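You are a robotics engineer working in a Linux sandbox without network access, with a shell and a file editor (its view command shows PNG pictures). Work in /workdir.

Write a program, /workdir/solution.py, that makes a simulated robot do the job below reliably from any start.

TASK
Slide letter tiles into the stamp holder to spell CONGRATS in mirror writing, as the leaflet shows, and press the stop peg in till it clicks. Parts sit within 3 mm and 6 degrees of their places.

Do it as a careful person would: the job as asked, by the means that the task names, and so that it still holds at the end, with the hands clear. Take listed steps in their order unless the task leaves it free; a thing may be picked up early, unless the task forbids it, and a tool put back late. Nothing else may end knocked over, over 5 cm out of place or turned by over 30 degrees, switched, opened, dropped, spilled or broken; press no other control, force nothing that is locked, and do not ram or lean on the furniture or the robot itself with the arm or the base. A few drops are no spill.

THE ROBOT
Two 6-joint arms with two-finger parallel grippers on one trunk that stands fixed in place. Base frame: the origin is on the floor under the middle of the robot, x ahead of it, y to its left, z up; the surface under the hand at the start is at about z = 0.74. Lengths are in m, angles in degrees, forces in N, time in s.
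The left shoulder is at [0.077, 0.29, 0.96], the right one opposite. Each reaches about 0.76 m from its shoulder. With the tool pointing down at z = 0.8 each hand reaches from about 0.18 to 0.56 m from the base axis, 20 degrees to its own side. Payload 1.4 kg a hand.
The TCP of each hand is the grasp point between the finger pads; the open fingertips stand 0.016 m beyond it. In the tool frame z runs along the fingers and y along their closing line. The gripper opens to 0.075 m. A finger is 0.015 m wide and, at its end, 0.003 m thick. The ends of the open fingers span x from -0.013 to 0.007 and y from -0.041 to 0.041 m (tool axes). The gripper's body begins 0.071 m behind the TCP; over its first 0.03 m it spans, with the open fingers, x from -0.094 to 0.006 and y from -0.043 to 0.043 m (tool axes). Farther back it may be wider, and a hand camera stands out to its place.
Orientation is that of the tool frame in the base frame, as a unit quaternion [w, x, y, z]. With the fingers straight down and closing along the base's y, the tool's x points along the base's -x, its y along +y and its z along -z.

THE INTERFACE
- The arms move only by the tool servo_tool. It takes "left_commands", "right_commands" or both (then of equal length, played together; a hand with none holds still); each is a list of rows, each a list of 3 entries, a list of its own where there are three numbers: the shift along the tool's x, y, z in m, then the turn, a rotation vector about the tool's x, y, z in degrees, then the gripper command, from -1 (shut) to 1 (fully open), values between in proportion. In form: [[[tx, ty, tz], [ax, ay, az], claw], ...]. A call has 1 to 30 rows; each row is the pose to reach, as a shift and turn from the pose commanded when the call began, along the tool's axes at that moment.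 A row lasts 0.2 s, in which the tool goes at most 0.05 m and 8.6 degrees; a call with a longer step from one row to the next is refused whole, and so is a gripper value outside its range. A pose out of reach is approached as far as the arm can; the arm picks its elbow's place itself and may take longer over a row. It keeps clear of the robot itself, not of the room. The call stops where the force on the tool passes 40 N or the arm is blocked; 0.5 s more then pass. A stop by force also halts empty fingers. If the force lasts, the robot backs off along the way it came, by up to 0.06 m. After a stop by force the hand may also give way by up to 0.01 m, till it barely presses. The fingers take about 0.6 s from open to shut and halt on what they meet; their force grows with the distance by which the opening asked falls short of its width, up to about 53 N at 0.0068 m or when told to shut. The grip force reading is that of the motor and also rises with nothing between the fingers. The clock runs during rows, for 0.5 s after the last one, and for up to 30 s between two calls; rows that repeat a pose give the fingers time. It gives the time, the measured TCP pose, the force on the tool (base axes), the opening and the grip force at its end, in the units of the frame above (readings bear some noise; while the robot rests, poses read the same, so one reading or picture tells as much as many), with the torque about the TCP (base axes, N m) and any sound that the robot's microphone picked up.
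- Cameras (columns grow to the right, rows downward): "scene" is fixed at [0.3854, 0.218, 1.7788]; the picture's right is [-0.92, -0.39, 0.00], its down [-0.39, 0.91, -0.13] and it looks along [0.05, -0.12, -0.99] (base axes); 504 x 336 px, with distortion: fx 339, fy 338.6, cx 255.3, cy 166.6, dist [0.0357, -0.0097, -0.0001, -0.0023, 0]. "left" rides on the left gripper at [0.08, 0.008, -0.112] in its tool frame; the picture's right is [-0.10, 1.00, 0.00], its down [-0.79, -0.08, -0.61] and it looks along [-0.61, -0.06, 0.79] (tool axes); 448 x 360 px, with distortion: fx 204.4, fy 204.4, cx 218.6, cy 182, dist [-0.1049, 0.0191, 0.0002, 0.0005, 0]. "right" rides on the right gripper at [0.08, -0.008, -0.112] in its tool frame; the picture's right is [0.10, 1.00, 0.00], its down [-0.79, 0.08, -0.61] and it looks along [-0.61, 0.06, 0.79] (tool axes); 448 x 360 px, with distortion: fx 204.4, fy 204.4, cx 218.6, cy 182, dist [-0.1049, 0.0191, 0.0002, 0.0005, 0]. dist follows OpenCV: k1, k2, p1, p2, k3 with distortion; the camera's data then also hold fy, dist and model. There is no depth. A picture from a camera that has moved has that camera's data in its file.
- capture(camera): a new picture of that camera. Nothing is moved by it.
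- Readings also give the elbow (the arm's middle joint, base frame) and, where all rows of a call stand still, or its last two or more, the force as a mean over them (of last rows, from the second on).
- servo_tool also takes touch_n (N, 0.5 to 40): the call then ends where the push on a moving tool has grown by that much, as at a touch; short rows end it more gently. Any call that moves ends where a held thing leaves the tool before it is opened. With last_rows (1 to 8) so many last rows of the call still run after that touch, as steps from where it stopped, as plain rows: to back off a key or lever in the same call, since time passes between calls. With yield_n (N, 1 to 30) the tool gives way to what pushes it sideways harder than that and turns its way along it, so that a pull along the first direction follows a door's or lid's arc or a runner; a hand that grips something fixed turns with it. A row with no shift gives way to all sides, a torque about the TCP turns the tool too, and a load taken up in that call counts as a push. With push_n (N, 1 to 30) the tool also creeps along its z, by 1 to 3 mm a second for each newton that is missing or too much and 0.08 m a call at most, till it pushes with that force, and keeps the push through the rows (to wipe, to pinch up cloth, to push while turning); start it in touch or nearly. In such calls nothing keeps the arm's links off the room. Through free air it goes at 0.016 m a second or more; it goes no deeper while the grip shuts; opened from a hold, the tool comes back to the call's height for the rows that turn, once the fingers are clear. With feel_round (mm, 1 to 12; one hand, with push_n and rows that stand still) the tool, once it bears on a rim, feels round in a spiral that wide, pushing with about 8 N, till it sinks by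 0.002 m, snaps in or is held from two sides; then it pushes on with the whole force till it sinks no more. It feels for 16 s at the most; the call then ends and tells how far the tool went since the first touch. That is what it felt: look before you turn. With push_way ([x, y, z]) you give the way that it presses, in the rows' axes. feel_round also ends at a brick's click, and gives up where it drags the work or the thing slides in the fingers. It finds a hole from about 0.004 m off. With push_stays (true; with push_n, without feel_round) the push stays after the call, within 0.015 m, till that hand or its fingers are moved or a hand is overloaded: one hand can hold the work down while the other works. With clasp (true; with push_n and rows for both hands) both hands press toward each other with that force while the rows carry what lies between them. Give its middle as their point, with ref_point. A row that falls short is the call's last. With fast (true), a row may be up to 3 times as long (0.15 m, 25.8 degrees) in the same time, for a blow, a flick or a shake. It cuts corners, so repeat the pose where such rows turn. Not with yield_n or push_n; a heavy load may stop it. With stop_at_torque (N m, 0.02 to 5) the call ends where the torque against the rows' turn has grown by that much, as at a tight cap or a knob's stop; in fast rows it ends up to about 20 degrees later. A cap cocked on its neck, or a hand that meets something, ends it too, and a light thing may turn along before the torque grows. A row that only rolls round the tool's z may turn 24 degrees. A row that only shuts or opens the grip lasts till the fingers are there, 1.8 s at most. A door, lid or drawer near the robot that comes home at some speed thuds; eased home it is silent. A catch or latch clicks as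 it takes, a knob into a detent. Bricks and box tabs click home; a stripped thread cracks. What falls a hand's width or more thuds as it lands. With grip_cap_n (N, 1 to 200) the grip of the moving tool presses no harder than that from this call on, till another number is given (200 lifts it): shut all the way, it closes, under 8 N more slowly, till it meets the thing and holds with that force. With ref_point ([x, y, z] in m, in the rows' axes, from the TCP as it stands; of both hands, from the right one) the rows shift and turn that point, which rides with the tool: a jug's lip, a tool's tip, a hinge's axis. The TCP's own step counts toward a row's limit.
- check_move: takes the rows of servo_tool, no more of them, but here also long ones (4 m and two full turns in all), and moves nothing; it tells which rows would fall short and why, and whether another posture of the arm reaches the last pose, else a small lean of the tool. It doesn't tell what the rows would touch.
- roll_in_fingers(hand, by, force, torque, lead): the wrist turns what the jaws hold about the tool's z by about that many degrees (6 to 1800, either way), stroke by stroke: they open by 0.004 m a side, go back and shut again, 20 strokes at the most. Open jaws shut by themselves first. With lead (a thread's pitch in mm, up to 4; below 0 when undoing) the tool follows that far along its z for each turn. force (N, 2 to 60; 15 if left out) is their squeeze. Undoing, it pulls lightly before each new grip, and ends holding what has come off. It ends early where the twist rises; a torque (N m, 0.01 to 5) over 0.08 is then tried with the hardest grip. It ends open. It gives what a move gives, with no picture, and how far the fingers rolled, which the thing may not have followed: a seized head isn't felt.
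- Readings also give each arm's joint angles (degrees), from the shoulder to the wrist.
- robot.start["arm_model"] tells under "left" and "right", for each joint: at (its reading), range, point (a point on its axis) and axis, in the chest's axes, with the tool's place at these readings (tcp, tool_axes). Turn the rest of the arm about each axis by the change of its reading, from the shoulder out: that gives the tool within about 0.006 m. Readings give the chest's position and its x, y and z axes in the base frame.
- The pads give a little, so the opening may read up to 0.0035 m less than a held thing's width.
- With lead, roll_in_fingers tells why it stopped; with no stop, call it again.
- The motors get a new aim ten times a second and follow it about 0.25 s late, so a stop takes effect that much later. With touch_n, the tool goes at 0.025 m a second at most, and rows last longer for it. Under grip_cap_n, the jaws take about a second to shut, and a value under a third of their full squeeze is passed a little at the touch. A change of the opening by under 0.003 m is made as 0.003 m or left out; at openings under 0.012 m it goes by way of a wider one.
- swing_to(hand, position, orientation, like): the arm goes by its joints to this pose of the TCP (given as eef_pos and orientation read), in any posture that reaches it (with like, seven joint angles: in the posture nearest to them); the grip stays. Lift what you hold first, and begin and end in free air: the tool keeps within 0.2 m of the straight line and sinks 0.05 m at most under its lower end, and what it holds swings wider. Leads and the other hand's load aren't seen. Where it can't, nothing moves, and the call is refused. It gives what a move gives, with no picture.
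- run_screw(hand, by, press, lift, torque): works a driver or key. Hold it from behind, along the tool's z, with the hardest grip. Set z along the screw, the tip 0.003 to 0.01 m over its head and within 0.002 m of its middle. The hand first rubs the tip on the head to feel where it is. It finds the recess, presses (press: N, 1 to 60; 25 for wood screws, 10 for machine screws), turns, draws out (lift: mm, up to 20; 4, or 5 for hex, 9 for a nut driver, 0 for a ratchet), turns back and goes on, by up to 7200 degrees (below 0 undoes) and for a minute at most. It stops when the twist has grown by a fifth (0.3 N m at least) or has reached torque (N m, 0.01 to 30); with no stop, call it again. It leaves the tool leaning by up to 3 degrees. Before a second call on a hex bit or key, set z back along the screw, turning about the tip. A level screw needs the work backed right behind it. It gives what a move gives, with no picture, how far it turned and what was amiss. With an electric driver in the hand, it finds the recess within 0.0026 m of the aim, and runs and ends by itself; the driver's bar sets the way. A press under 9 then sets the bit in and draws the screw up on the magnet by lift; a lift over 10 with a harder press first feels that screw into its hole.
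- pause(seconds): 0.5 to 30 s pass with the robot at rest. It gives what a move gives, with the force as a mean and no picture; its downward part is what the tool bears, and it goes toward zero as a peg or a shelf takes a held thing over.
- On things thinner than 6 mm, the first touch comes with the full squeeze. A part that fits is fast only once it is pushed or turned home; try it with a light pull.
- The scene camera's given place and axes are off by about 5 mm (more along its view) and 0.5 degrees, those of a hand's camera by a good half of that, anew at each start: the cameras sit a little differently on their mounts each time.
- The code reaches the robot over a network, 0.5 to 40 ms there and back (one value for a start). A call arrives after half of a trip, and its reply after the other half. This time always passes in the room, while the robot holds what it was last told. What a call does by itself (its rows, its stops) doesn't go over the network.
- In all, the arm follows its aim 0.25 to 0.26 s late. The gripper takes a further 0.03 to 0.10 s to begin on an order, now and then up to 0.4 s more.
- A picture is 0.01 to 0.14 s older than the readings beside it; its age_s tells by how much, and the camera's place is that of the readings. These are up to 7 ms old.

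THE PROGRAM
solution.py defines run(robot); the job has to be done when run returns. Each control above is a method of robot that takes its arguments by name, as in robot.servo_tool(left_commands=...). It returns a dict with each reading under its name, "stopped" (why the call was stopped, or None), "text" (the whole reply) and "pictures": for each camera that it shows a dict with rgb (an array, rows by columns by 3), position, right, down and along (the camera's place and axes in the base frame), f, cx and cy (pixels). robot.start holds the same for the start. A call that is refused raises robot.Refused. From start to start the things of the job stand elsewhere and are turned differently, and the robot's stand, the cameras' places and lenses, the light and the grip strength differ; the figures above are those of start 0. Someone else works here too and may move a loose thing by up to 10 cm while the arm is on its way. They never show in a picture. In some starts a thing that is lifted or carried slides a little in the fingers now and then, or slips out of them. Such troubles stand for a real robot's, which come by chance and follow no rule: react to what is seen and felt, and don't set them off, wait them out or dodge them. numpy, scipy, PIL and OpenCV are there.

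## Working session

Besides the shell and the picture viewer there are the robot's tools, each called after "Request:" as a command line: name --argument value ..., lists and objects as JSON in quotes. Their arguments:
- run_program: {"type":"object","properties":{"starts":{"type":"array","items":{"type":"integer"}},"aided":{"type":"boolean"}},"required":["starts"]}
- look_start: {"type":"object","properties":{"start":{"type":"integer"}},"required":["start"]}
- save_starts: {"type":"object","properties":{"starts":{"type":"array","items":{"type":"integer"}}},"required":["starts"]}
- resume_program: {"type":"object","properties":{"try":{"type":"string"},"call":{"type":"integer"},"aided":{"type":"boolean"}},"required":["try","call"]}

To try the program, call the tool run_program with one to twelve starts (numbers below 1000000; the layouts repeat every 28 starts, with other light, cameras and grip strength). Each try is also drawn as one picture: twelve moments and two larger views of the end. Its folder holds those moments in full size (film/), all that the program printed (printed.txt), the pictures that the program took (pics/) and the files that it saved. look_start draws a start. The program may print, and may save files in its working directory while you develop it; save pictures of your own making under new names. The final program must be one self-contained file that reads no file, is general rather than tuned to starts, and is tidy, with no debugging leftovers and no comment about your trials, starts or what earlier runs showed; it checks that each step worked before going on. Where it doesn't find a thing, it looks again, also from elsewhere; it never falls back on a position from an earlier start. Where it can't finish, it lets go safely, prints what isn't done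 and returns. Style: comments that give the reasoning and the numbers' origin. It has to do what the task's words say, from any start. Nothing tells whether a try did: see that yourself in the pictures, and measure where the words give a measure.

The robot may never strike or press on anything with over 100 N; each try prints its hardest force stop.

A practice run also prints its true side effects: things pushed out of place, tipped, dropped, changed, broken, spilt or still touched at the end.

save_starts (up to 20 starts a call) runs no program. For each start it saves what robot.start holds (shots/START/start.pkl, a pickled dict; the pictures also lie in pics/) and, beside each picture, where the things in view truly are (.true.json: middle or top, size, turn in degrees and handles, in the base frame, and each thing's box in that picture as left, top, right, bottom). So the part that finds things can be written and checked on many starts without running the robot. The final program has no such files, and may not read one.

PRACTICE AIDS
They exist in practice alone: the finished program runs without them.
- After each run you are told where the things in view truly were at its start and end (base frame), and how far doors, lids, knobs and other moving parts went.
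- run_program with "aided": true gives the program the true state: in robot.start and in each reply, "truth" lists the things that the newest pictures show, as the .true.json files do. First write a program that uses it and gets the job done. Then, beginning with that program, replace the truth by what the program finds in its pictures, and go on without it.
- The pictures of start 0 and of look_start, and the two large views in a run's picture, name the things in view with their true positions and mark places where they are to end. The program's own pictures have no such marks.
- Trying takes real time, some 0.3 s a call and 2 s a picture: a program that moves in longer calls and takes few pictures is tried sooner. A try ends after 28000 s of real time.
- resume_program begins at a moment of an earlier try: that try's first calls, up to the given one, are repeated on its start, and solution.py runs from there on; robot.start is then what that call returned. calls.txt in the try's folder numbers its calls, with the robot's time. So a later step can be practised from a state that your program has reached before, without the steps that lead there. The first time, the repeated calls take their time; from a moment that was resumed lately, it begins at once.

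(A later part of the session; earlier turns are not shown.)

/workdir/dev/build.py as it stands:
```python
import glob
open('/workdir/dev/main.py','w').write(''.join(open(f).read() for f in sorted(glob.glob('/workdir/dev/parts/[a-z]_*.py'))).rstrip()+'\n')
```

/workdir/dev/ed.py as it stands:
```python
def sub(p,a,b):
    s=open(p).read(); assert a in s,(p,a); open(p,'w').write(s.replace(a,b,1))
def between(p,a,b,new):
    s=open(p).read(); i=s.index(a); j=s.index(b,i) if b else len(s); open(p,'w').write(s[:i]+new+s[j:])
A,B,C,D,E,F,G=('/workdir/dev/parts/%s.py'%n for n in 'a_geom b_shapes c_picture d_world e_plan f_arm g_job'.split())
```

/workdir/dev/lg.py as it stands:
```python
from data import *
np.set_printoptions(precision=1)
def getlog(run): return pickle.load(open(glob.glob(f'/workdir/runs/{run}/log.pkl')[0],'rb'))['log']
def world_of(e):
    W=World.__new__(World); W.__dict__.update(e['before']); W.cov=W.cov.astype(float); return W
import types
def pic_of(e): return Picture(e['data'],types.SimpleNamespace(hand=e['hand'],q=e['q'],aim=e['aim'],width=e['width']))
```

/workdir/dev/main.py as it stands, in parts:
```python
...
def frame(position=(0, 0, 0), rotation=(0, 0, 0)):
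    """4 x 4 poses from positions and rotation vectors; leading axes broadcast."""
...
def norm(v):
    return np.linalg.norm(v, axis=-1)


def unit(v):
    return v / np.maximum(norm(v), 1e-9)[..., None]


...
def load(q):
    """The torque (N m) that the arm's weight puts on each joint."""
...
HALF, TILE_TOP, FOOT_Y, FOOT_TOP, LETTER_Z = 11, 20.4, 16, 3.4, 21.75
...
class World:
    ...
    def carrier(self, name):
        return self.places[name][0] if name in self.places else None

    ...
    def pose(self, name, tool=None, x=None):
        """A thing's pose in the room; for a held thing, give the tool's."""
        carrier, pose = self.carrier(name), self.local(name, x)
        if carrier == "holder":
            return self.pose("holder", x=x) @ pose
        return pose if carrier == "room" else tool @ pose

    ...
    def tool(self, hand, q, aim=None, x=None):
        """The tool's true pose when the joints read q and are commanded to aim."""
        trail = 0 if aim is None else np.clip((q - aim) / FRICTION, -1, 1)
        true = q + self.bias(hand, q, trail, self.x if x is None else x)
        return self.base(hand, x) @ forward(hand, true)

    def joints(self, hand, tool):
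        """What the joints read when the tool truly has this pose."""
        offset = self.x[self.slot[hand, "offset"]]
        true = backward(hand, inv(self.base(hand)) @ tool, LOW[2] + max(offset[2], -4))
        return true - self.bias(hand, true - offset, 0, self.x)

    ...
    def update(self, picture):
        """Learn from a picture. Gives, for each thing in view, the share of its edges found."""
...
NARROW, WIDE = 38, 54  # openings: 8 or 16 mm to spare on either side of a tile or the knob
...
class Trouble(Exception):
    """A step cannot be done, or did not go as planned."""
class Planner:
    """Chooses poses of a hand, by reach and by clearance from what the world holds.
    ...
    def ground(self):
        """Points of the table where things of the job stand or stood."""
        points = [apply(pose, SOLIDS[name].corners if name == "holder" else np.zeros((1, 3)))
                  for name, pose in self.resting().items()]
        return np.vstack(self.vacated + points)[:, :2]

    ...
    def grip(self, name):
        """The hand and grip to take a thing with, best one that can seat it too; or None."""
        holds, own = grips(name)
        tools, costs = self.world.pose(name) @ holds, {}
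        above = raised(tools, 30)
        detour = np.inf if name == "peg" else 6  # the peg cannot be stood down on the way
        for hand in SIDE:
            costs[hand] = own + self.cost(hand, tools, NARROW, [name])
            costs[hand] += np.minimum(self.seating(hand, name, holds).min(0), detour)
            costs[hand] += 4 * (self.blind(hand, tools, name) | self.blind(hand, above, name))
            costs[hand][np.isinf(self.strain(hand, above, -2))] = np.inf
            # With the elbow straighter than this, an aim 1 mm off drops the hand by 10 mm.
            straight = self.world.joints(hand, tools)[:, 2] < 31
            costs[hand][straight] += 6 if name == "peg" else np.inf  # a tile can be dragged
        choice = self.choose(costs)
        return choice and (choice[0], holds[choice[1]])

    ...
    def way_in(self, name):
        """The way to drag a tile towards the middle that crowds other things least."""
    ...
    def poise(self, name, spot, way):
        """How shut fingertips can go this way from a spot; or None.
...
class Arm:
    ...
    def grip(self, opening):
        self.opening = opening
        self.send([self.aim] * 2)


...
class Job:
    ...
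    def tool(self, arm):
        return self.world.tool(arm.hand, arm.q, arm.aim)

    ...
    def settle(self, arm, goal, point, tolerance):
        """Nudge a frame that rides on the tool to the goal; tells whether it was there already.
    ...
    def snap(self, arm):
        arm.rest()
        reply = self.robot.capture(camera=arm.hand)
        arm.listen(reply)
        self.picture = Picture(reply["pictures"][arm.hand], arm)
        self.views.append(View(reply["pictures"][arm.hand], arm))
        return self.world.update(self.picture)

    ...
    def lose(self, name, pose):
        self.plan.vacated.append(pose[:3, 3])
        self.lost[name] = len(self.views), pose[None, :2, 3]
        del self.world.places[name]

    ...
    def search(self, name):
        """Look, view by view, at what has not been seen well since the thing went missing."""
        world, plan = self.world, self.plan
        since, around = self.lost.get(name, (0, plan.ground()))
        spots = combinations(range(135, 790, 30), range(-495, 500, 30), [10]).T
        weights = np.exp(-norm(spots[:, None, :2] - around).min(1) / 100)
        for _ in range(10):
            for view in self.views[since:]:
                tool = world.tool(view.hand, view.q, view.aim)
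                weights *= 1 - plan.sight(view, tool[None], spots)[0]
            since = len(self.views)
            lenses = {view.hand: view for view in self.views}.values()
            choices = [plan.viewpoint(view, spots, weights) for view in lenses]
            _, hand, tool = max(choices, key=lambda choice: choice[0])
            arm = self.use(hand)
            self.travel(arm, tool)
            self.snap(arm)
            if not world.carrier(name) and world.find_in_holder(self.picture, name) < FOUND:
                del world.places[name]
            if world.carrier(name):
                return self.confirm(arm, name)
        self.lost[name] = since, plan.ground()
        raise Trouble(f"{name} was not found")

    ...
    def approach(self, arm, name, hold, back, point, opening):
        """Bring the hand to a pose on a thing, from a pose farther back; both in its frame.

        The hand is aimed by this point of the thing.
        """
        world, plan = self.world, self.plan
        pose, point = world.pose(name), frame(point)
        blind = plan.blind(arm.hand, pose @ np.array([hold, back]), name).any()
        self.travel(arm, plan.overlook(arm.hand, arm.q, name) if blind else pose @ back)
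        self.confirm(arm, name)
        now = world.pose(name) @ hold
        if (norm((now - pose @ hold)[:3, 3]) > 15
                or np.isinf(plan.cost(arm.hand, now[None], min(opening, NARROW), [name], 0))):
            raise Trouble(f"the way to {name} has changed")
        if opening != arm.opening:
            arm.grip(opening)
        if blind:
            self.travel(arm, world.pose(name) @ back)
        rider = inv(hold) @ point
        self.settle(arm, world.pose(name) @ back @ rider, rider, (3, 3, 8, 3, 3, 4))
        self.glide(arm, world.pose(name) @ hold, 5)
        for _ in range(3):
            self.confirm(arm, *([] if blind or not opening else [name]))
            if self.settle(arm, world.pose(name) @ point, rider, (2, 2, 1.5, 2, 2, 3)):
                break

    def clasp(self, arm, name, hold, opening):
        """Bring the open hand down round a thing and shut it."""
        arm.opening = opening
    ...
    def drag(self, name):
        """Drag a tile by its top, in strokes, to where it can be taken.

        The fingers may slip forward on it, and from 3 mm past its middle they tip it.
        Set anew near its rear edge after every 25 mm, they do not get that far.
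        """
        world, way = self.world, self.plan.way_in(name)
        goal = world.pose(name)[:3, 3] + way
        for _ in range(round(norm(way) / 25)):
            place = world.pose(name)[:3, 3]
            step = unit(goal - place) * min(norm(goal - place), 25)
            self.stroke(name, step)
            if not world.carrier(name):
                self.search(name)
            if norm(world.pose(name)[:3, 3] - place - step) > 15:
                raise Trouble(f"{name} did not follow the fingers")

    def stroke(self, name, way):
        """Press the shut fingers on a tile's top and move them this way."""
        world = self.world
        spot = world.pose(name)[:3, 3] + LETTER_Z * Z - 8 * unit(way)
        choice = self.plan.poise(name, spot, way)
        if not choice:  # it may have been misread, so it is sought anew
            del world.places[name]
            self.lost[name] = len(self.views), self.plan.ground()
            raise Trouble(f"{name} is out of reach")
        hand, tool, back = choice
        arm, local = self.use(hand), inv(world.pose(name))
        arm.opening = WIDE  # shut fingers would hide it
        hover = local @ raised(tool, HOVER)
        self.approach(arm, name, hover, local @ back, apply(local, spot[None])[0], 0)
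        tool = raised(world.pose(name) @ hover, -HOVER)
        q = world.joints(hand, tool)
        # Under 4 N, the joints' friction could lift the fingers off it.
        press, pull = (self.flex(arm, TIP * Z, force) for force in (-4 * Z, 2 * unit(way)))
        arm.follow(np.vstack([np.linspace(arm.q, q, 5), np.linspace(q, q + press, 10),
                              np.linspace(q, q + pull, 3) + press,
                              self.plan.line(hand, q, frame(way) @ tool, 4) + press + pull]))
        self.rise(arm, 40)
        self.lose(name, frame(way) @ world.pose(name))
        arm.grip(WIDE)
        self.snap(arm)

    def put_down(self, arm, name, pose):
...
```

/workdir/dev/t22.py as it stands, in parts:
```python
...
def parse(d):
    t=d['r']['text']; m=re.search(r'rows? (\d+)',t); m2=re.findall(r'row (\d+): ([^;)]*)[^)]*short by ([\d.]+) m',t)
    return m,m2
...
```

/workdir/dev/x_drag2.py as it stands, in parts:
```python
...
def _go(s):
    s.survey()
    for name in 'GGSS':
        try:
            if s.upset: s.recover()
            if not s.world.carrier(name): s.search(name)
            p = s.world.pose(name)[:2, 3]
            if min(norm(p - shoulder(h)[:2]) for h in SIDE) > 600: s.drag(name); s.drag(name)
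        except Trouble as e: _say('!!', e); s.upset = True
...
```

```bash
cd /workdir; for r in runs/05[34]*; do echo $r; grep "STROKE\|^!! [A-Za-z]\|Error\|^  call\|^end" $r/trace.txt | grep -v "^!! trouble" | sed 's/STROKE //; s/  */ /g' | cut -c1-130; done
```

```text
runs/053_start240
!! G was not found
!! G was not found
end {}
runs/054_start324
G l 654 len 25 moved 19.9 tip [-2.2 2.8 21. ] tilt 0 after 1.4 0 u [ 0.4 -0.7 -0.6] z [-0.8 0.1 -0.6]
G l 635 len 25 moved 23.6 tip [-5.2 -0.7 22.9] tilt 0 after 0.0 0 u [ 0.7 -0.5 -0.5] z [-0.6 -0.1 -0.8]
G l 618 len 25 moved 23.6 tip [-5.1 -0.7 22.6] tilt 0 after 0.6 0 u [ 0.5 -0.8 -0.4] z [-0.6 0. -0.8]
G l 603 len 25 moved 24.8 tip [-6.3 -3.2 21.3] tilt 0 after 0.0 0 u [-0.6 -0.7 -0.4] z [-0. 0.5 -0.9]
G l 591 len 25 moved 25.9 tip [-6.5 -1.4 21.6] tilt 0 after 0.2 0 u [ 0.2 -0.9 -0.5] z [-0. 0.5 -0.9]
G l 566 len 25 moved 25.2 tip [-4.8 0.7 22.1] tilt 0 after 0.0 0 u [ 0.4 0.8 -0.4] z [-0.2 -0.3 -0.9]
G l 539 len 18 moved 20.4 tip [-6.6 0.5 21.4] tilt 0 after 0.0 0 u [ 0.1 -0.9 -0.3] z [-0. 0.3 -0.9]
S l 707 len 25 moved 22.5 tip [-3.6 3.4 20.6] tilt 0 after 0.0 0 u [ 0.7 0.3 -0.6] z [-0.2 -0.8 -0.6]
S l 689 len 25 moved 27.0 tip [-8.1 -3.1 19.7] tilt 0 after 0.8 0 u [-0.8 -0.5 -0.4] z [-0.2 0.8 -0.6]
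S l 674 len 25 moved 25.5 tip [-5.7 0.6 20.4] tilt 0 after 0.0 0 u [ 0.8 0.4 -0.5] z [-0.2 -0.6 -0.8]
S l 656 len 20 moved 16.3 tip [-3.1 -0.3 21.5] tilt 0 after 0.0 0 u [-0.8 -0.5 -0.2] z [-0.2 0.6 -0.8]
S l 648 len 25 moved 31.8 tip [-11.6 -2.4 18.5] tilt 0 after 0.0 0 u [-0.8 -0.5 -0.2] z [-0.2 0.6 -0.8]
S l 635 len 25 moved 23.3 tip [-5.6 -1.9 21.3] tilt 0 after 0.7 0 u [-0.8 -0.5 -0.2] z [-0.2 0.6 -0.8]
S l 628 len 25 moved 28.6 tip [-6.6 1.6 19.7] tilt 0 after 0.7 0 u [ 0.9 0.2 -0.3] z [-0.2 -0.5 -0.9]
S r 626 len 11 moved 11.9 tip [-7.3 -3. 19.7] tilt 0 after 0.8 0 u [-0.2 -0.9 -0.5] z [-0.2 0.5 -0.9]
S r 613 len 25 moved 25.6 tip [-5.8 2.6 19.3] tilt 0 after 0.0 0 u [ 0.7 0.6 -0.5] z [-0.2 -0.5 -0.9]
S r 589 len 25 moved 27.4 tip [-4.8 -0.4 19.6] tilt 0 after 0.6 0 u [ 0.4 0.8 -0.4] z [-0.2 -0.3 -0.9]
end {}
```

```bash
cd /workdir/dev; sed "s/^    s.survey()/    s.survey(); s.plan.vacated += [np.array([739, 113, 0]), np.array([702, 206, 0])]; s.lost['G'] = len(s.views), np.array([[702, 206]])/; s/'GGSS'/'GG'/; s/; s.drag(name)//" x_drag2.py > x_drag3.py; cat main.py wrap.py x_drag3.py > ../solution.py
```

```text
(no output)
```

Request:
resume_program --try "046_start240" --call 455 --aided true

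```text
start 240: the program ran to its end; ended at 990 s after 98 calls; force stops 0; side effects: none; picture: runs/055_start240/film.png
truly, at the start (base frame, m): stamp holder middle [0.522, 0.008, 0.751], turned -127.0 degrees; letter s tile middle [0.739, 0.113, 0.752], turned -151.0 degrees; letter t tile middle [0.445, 0.125, 0.752], turned 148.0 degrees; letter a tile middle [0.535, -0.123, 0.752], turned 36.0 degrees; letter r tile middle [0.488, 0.089, 0.752], turned -5.0 degrees; letter g tile middle [0.702, 0.206, 0.752], turned 110.0 degrees; letter n tile middle [0.515, 0.152, 0.752], turned 0.0 degrees; letter o tile middle [0.571, -0.082, 0.752], turned 166.0 degrees; letter c tile middle [0.314, -0.046, 0.752], turned 102.0 degrees; teal stop peg middle [0.371, -0.097, 0.761], turned 109.0 degrees; peg block middle [0.371, -0.097, 0.747], turned -161.0 degrees; letter y tile middle [0.474, -0.17, 0.752], turned -119.0 degrees; lemon bar middle [0.194, -0.301, 0.753], turned -139.0 degrees; red velvet bar middle [0.258, -0.364, 0.753], turned -126.0 degrees; blondie middle [0.191, -0.424, 0.753], turned -143.0 degrees; stamp leaflet middle [0.698, -0.284, 0.873], turned -145.0 degrees
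truly, at the end (base frame, m): stamp holder middle [0.522, 0.008, 0.751], turned -127.0 degrees; letter s tile middle [0.576, 0.079, 0.766], turned -127.0 degrees; letter t tile middle [0.563, 0.062, 0.766], turned -127.0 degrees; letter a tile middle [0.55, 0.045, 0.766], turned -127.0 degrees; letter r tile middle [0.536, 0.028, 0.766], turned -127.0 degrees; letter g tile middle [0.8, 0.197, 0.752], turned 126.0 degrees; letter n tile middle [0.515, 0.152, 0.752], turned 0.0 degrees; letter o tile middle [0.571, -0.082, 0.752], turned 166.0 degrees; letter c tile middle [0.314, -0.046, 0.752], turned 102.0 degrees; teal stop peg middle [0.371, -0.097, 0.761], turned 109.0 degrees; letter e tile middle [0.658, 0.113, 0.752], turned -144.0 degrees; red velvet bar middle [0.258, -0.364, 0.753], turned -126.0 degrees; lemon bar middle [0.194, -0.301, 0.753], turned -139.0 degrees; blondie middle [0.191, -0.424, 0.753], turned -143.0 degrees; brownie middle [0.127, -0.361, 0.753], turned -130.0 degrees; peg block middle [0.371, -0.097, 0.747], turned -161.0 degrees
truly, parts that move: pink box inner wall turns from 90 (shut) to 0 (open) degrees: -0 at the start, -0 to -0 on the way, -0 at the end
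```

```bash
cd /workdir; for r in runs/055*; do echo $r; grep "STROKE\|^!! [A-Za-z]\|Error\|^  call\|^end\|== search" $r/trace.txt | grep -v "^!! trouble" | sed 's/STROKE //; s/  */ /g' | cut -c1-130; done
```

```text
runs/055_start240
== search ['G'] at call 60
!! G is out of reach
!! G is out of reach
end {}
```

```bash
cd /workdir/dev; cat > t83.py <<'E'
from lg import *
import pickle
L=pickle.load(open('/workdir/runs/055_start240/log.pkl','rb'))['log']
for e in [e for e in L if e['kind']=='snap'][-2:]:
    W=world_of(e); W.update(pic_of(e))
    if 'G' not in W.places: continue
    P=Planner(W); P.wall=(unit(np.array([1,1,0.])),756.5); P.vacated=[np.array([739,113,0]),np.array([702,206,0])]
    g=W.pose('G')[:3,3]; way=P.way_in('G'); print(e['n'],g,way,W.x[W.slot['left','offset']],W.x[W.slot['left','base']])
    for wall in (756.5,2000):
      P.wall=(P.wall[0],wall)
      for b in (8,5,2,0):
        c=P.poise('G',g+LETTER_Z*Z-b*unit(way),25*unit(way)); print(wall,b,c and W.joints(*c[:2]))
E
python t83.py; grep wall ../runs/055*/trace.txt ../runs/049*/trace.txt
```

```text
91 [800.2 196.7   0. ] [-85.3 -41.9   0. ] [-0.5  0.4  0.  -1.2 -1.7  1.9] [-6.5 -2.   0.  -0.  -1.2 -0. ]
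756.5 8 None
756.5 5 [-11.5  94.1  27.7  -7.5 -31.4 -95. ]
756.5 2 [-11.6  92.4  31.3  -9.4 -31.6 -95.1]
756.5 0 [-11.8  91.4  33.4 -10.4 -31.7 -95.2]
2000 8 None
2000 5 [-11.5  94.1  27.7  -7.5 -31.4 -95. ]
2000 2 [-11.6  92.4  31.3  -9.4 -31.6 -95.1]
2000 0 [-11.8  91.4  33.4 -10.4 -31.7 -95.2]
96 [800.2 197.6   0. ] [-85.2 -42.1   0. ] [-0.5  0.4  0.  -1.2 -1.7  1.9] [-6.4 -2.  -0.1 -0.  -1.2 -0. ]
756.5 8 None
756.5 5 [-11.3  93.9  28.2  -7.8 -31.4 -95. ]
756.5 2 [-11.5  92.2  31.7  -9.6 -31.6 -95.1]
756.5 0 [-11.6  91.2  33.8 -10.6 -31.7 -95.1]
2000 8 None
2000 5 [-11.3  93.9  28.2  -7.8 -31.4 -95. ]
2000 2 [-11.5  92.2  31.7  -9.6 -31.6 -95.1]
2000 0 [-11.6  91.2  33.8 -10.6 -31.7 -95.1]
../runs/055_start240/trace.txt:   wall 0 [71.9 69.5  0. ] 764.0781859513536 missing {'G', 'R', 'S', 'T', 'A'}
../runs/049_start240/trace.txt:   wall 0 [71.9 69.5  0. ] 763.7036297683803 missing {'T', 'S', 'G', 'A', 'R'}
```

```bash
cd /workdir/dev; python - <<'E'
from ed import *
between(G,'''        for _ in range(round(norm(way) / 25)):''','''            del world.places[name]
            self.lost[name] = len(self.views), self.plan.ground()''','''        for _ in range(round(norm(way) / 25)):
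            due = self.stroke(name, goal - world.pose(name)[:3, 3])
            if not world.carrier(name):
                self.search(name)
            if norm((world.pose(name) - due)[:3, 3]) > 15:
                raise Trouble(f"{name} did not follow the fingers")

    def stroke(self, name, rest):
        """Drag a tile part of the rest of its way; gives the pose that it should then have."""
        world = self.world
        for behind, length in (8, 25), (2, 10):  # if its rear is out of reach, only a little
            way = unit(rest) * min(norm(rest), length)
            spot = world.pose(name)[:3, 3] + LETTER_Z * Z - behind * unit(way)
            choice = self.plan.poise(name, spot, way)
            if choice:
                break
        else:  # it may have been misread, so it is sought anew
''')
sub(G,'''        self.lose(name, frame(way) @ world.pose(name))
        arm.grip(WIDE)
        self.snap(arm)
''','''        due = frame(way) @ world.pose(name)
        self.lose(name, due)
        arm.grip(WIDE)
        self.snap(arm)
        return due
''')
E
python build.py; sed -n '/def drag/,/def put_down/p' main.py; cat main.py wrap.py x_drag3.py > ../solution.py
```

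```text
    def drag(self, name):
        """Drag a tile by its top, in strokes, to where it can be taken.

        The fingers may slip forward on it, and from 3 mm past its middle they tip it.
        Set anew near its rear edge after every 25 mm, they do not get that far.
        """
        world, way = self.world, self.plan.way_in(name)
        goal = world.pose(name)[:3, 3] + way
        for _ in range(round(norm(way) / 25)):
            due = self.stroke(name, goal - world.pose(name)[:3, 3])
            if not world.carrier(name):
                self.search(name)
            if norm((world.pose(name) - due)[:3, 3]) > 15:
                raise Trouble(f"{name} did not follow the fingers")

    def stroke(self, name, rest):
        """Drag a tile part of the rest of its way; gives the pose that it should then have."""
        world = self.world
        for behind, length in (8, 25), (2, 10):  # if its rear is out of reach, only a little
            way = unit(rest) * min(norm(rest), length)
            spot = world.pose(name)[:3, 3] + LETTER_Z * Z - behind * unit(way)
            choice = self.plan.poise(name, spot, way)
            if choice:
                break
        else:  # it may have been misread, so it is sought anew
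            del world.places[name]
            self.lost[name] = len(self.views), self.plan.ground()
            raise Trouble(f"{name} is out of reach")
        hand, tool, back = choice
        arm, local = self.use(hand), inv(world.pose(name))
        arm.opening = WIDE  # shut fingers would hide it
        hover = local @ raised(tool, HOVER)
        self.approach(arm, name, hover, local @ back, apply(local, spot[None])[0], 0)
        tool = raised(world.pose(name) @ hover, -HOVER)
        q = world.joints(hand, tool)
        # Under 4 N, the joints' friction could lift the fingers off it.
        press, pull = (self.flex(arm, TIP * Z, force) for force in (-4 * Z, 2 * unit(way)))
        arm.follow(np.vstack([np.linspace(arm.q, q, 5), np.linspace(q, q + press, 10),
                              np.linspace(q, q + pull, 3) + press,
                              self.plan.line(hand, q, frame(way) @ tool, 4) + press + pull]))
        self.rise(arm, 40)
        due = frame(way) @ world.pose(name)
        self.lose(name, due)
        arm.grip(WIDE)
        self.snap(arm)
        return due

    def put_down(self, arm, name, pose):
```

Request:
resume_program --try "046_start240" --call 455 --aided true

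```text
start 240: the program ran to its end; ended at 1432 s after 327 calls; force stops 0; side effects: none; picture: runs/056_start240/film.png
truly, at the start (base frame, m): stamp holder middle [0.522, 0.008, 0.751], turned -127.0 degrees; letter s tile middle [0.739, 0.113, 0.752], turned -151.0 degrees; letter t tile middle [0.445, 0.125, 0.752], turned 148.0 degrees; letter a tile middle [0.535, -0.123, 0.752], turned 36.0 degrees; letter r tile middle [0.488, 0.089, 0.752], turned -5.0 degrees; letter g tile middle [0.702, 0.206, 0.752], turned 110.0 degrees; letter n tile middle [0.515, 0.152, 0.752], turned 0.0 degrees; letter o tile middle [0.571, -0.082, 0.752], turned 166.0 degrees; letter c tile middle [0.314, -0.046, 0.752], turned 102.0 degrees; teal stop peg middle [0.371, -0.097, 0.761], turned 109.0 degrees; peg block middle [0.371, -0.097, 0.747], turned -161.0 degrees; letter y tile middle [0.474, -0.17, 0.752], turned -119.0 degrees; lemon bar middle [0.194, -0.301, 0.753], turned -139.0 degrees; red velvet bar middle [0.258, -0.364, 0.753], turned -126.0 degrees; blondie middle [0.191, -0.424, 0.753], turned -143.0 degrees; stamp leaflet middle [0.698, -0.284, 0.873], turned -145.0 degrees
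truly, at the end (base frame, m): stamp holder middle [0.522, 0.008, 0.751], turned -127.0 degrees; letter s tile middle [0.576, 0.079, 0.766], turned -127.0 degrees; letter t tile middle [0.563, 0.062, 0.766], turned -127.0 degrees; letter a tile middle [0.55, 0.045, 0.766], turned -127.0 degrees; letter r tile middle [0.536, 0.028, 0.766], turned -127.0 degrees; letter g tile middle [0.623, 0.165, 0.752], turned 130.0 degrees; letter n tile middle [0.515, 0.152, 0.752], turned 0.0 degrees; letter o tile middle [0.571, -0.082, 0.752], turned 166.0 degrees; letter c tile middle [0.314, -0.046, 0.752], turned 102.0 degrees; teal stop peg middle [0.371, -0.097, 0.761], turned 109.0 degrees; letter e tile middle [0.658, 0.113, 0.752], turned -144.0 degrees; red velvet bar middle [0.258, -0.364, 0.753], turned -126.0 degrees; peg block middle [0.371, -0.097, 0.747], turned -161.0 degrees; letter y tile middle [0.474, -0.17, 0.752], turned -119.0 degrees; lemon bar middle [0.194, -0.301, 0.753], turned -139.0 degrees; blondie middle [0.191, -0.424, 0.753], turned -143.0 degrees
truly, parts that move: pink box inner wall turns from 90 (shut) to 0 (open) degrees: -0 at the start, -0 to -0 on the way, -0 at the end
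```

```bash
cd /workdir; for r in runs/056*; do echo $r; grep "STROKE\|^!! [A-Za-z]\|Error\|^  call\|^end\|== search" $r/trace.txt | grep -v "^!! trouble" | sed 's/STROKE //; s/  */ /g' | cut -c1-130; done
```

```text
runs/056_start240
== search ['G'] at call 61
G l 749 len 10 moved 11.6 tip [-2.9 -1.2 21.1] tilt 0 after 0.9 0 u [ 0.1 0.3 -0.9] z [-0.2 -0.9 -0.3]
== search ['G'] at call 111
G l 742 len 25 moved 24.1 tip [-6.6 0.5 21.5] tilt 0 after 0.0 0 u [ 0.1 0.3 -0.9] z [-0.3 -0.9 -0.3]
== search ['G'] at call 148
G l 725 len 25 moved 21.5 tip [-2.9 -0.5 21.4] tilt 0 after 2.8 0 u [ 0.2 0.4 -0.9] z [-0.3 -0.8 -0.5]
== search ['G'] at call 180
G l 700 len 25 moved 26.4 tip [-8.3 -0.9 21.7] tilt 0 after 0.6 0 u [ 0.5 0.4 -0.8] z [-0.3 -0.7 -0.6]
== search ['G'] at call 212
G l 684 len 25 moved 27.3 tip [-8.9 -0.3 19.2] tilt 0 after 3.0 0 u [ 0.1 -0.6 -0.8] z [-0.2 0.8 -0.6]
== search ['G'] at call 255
G l 654 len 25 moved 24.1 tip [-6.1 0.2 21.2] tilt 0 after 0.0 0 u [ 0. -0.8 -0.6] z [-0.2 0.6 -0.8]
== search ['G'] at call 278
G l 630 len 25 moved 24.1 tip [-6.3 -1.7 22.2] tilt 0 after 0.0 0 u [ 0.3 0.8 -0.5] z [-0.2 -0.5 -0.9]
G l 607 len 17 moved 22.0 tip [-8.8 -1.3 20.2] tilt 0 after 0.0 0 u [-0. -0.9 -0.5] z [-0.2 0.5 -0.9]
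end {}
```

```bash
cd /workdir/runs/050_start257/pics; python - <<'E'
from PIL import Image, ImageDraw
import glob
n=sorted(glob.glob('*.png'))[19:31]
W=Image.new('RGB',(336*4,270*3))
for i,x in enumerate(n):
    im=Image.open(x).resize((336,270)); ImageDraw.Draw(im).text((4,4),x,fill=(0,255,0)); W.paste(im,(336*(i%4),270*(i//4)))
W.save('/workdir/dev/m.png')
E
```

```text
(no output)
```

View /workdir/dev/m.png

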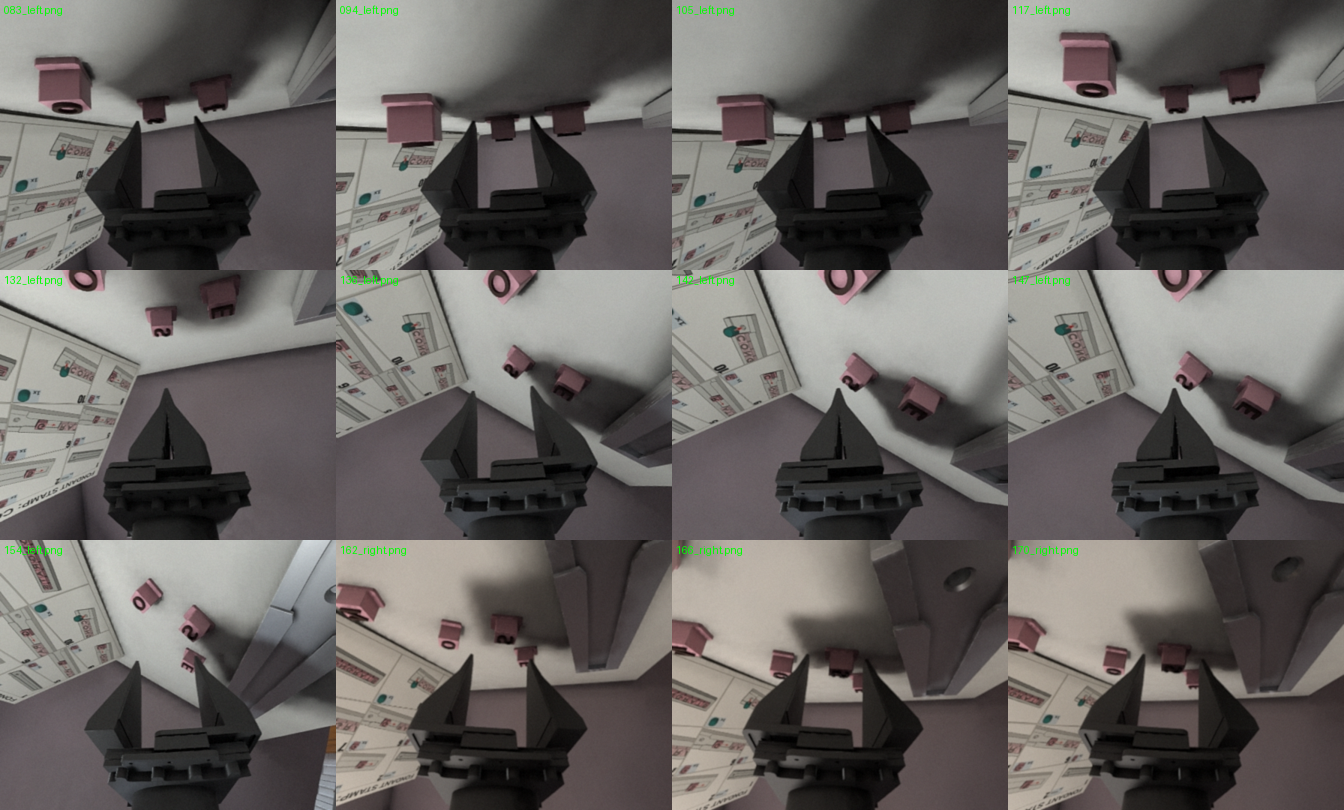

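```bash
cd /workdir/dev; cat > t84.py <<'E'
import pickle,glob,numpy as np,sys
sys.path.insert(0,'.')
rows=[]
for f in sorted(glob.glob('/workdir/runs/04[2-5]*/log.pkl')):
    L=[e for e in pickle.load(open(f,'rb'))['log'] if e['kind']=='snap']
    g=[]
    for e in L:
        if e['where']=='approach': g.append(e)
        else:
            if len(g)>=2 and g[-1]['width']>30 and g[-1]['name']!='holder': rows.append((g[1]['q'][2],len(g)-1,g[-1]['n']-g[1]['n'],np.ptp([x['q'][2] for x in g[1:]]),g[-1]['name']=='peg'))
            g=[]
    del L
r=np.array(rows,float)
for a,b in [(0,31),(31,35),(35,40),(40,45),(45,55),(55,70),(70,180)]:
    s=r[(r[:,0]>=a)&(r[:,0]<b)]
    if len(s): print(a,b,len(s),'rounds',s[:,1].mean().round(1),'calls',s[:,2].mean().round(1),'elbow swing mean/max',s[:,3].mean().round(1),s[:,3].max().round(1),'pegs',s[:,4].sum())
E
python t84.py
```

```text
0 31 9 rounds 2.3 calls 11.4 elbow swing mean/max 3.8 10.2 pegs 0.0
31 35 9 rounds 1.9 calls 3.9 elbow swing mean/max 1.8 3.6 pegs 0.0
35 40 13 rounds 1.8 calls 4.3 elbow swing mean/max 1.4 3.6 pegs 0.0
40 45 23 rounds 1.7 calls 3.2 elbow swing mean/max 0.8 3.7 pegs 0.0
45 55 64 rounds 1.6 calls 3.1 elbow swing mean/max 0.6 2.4 pegs 5.0
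55 70 72 rounds 1.8 calls 3.3 elbow swing mean/max 0.5 1.8 pegs 3.0
70 180 231 rounds 1.3 calls 1.2 elbow swing mean/max 0.1 1.2 pegs 33.0
```

```bash
cd /workdir/dev; python - <<'E'
from ed import *
sub(E,'''            # With the elbow straighter than this, an aim 1 mm off drops the hand by 10 mm.
            straight = self.world.joints(hand, tools)[:, 2] < 31
''','''            # With the elbow near 30 degrees, an aim 1 mm off drops or lifts the hand by 10 mm.
            straight = self.world.joints(hand, tools)[:, 2] < 38 - 2 * self.doubt
''')
sub(G,'''            if self.settle(arm, world.pose(name) @ point, rider, (2, 2, 1.5, 2, 2, 3)):
                break
''','''            if self.settle(arm, world.pose(name) @ point, rider, (2, 2, 1.5, 2, 2, 3)):
                break
        if norm((self.tool(arm) @ rider - world.pose(name) @ point)[:3, 3]) > 6:
            raise Trouble(f"the hand could not be lined up with {name}")
''')
E
python build.py; cp main.py ../solution.py; cd ..; rm -f trace.txt log.pkl; awk 'length>100' solution.py | wc -l; python -c "import ast;ast.parse(open('solution.py').read())"; wc -l solution.py
```

```text
0
1956 solution.py
```

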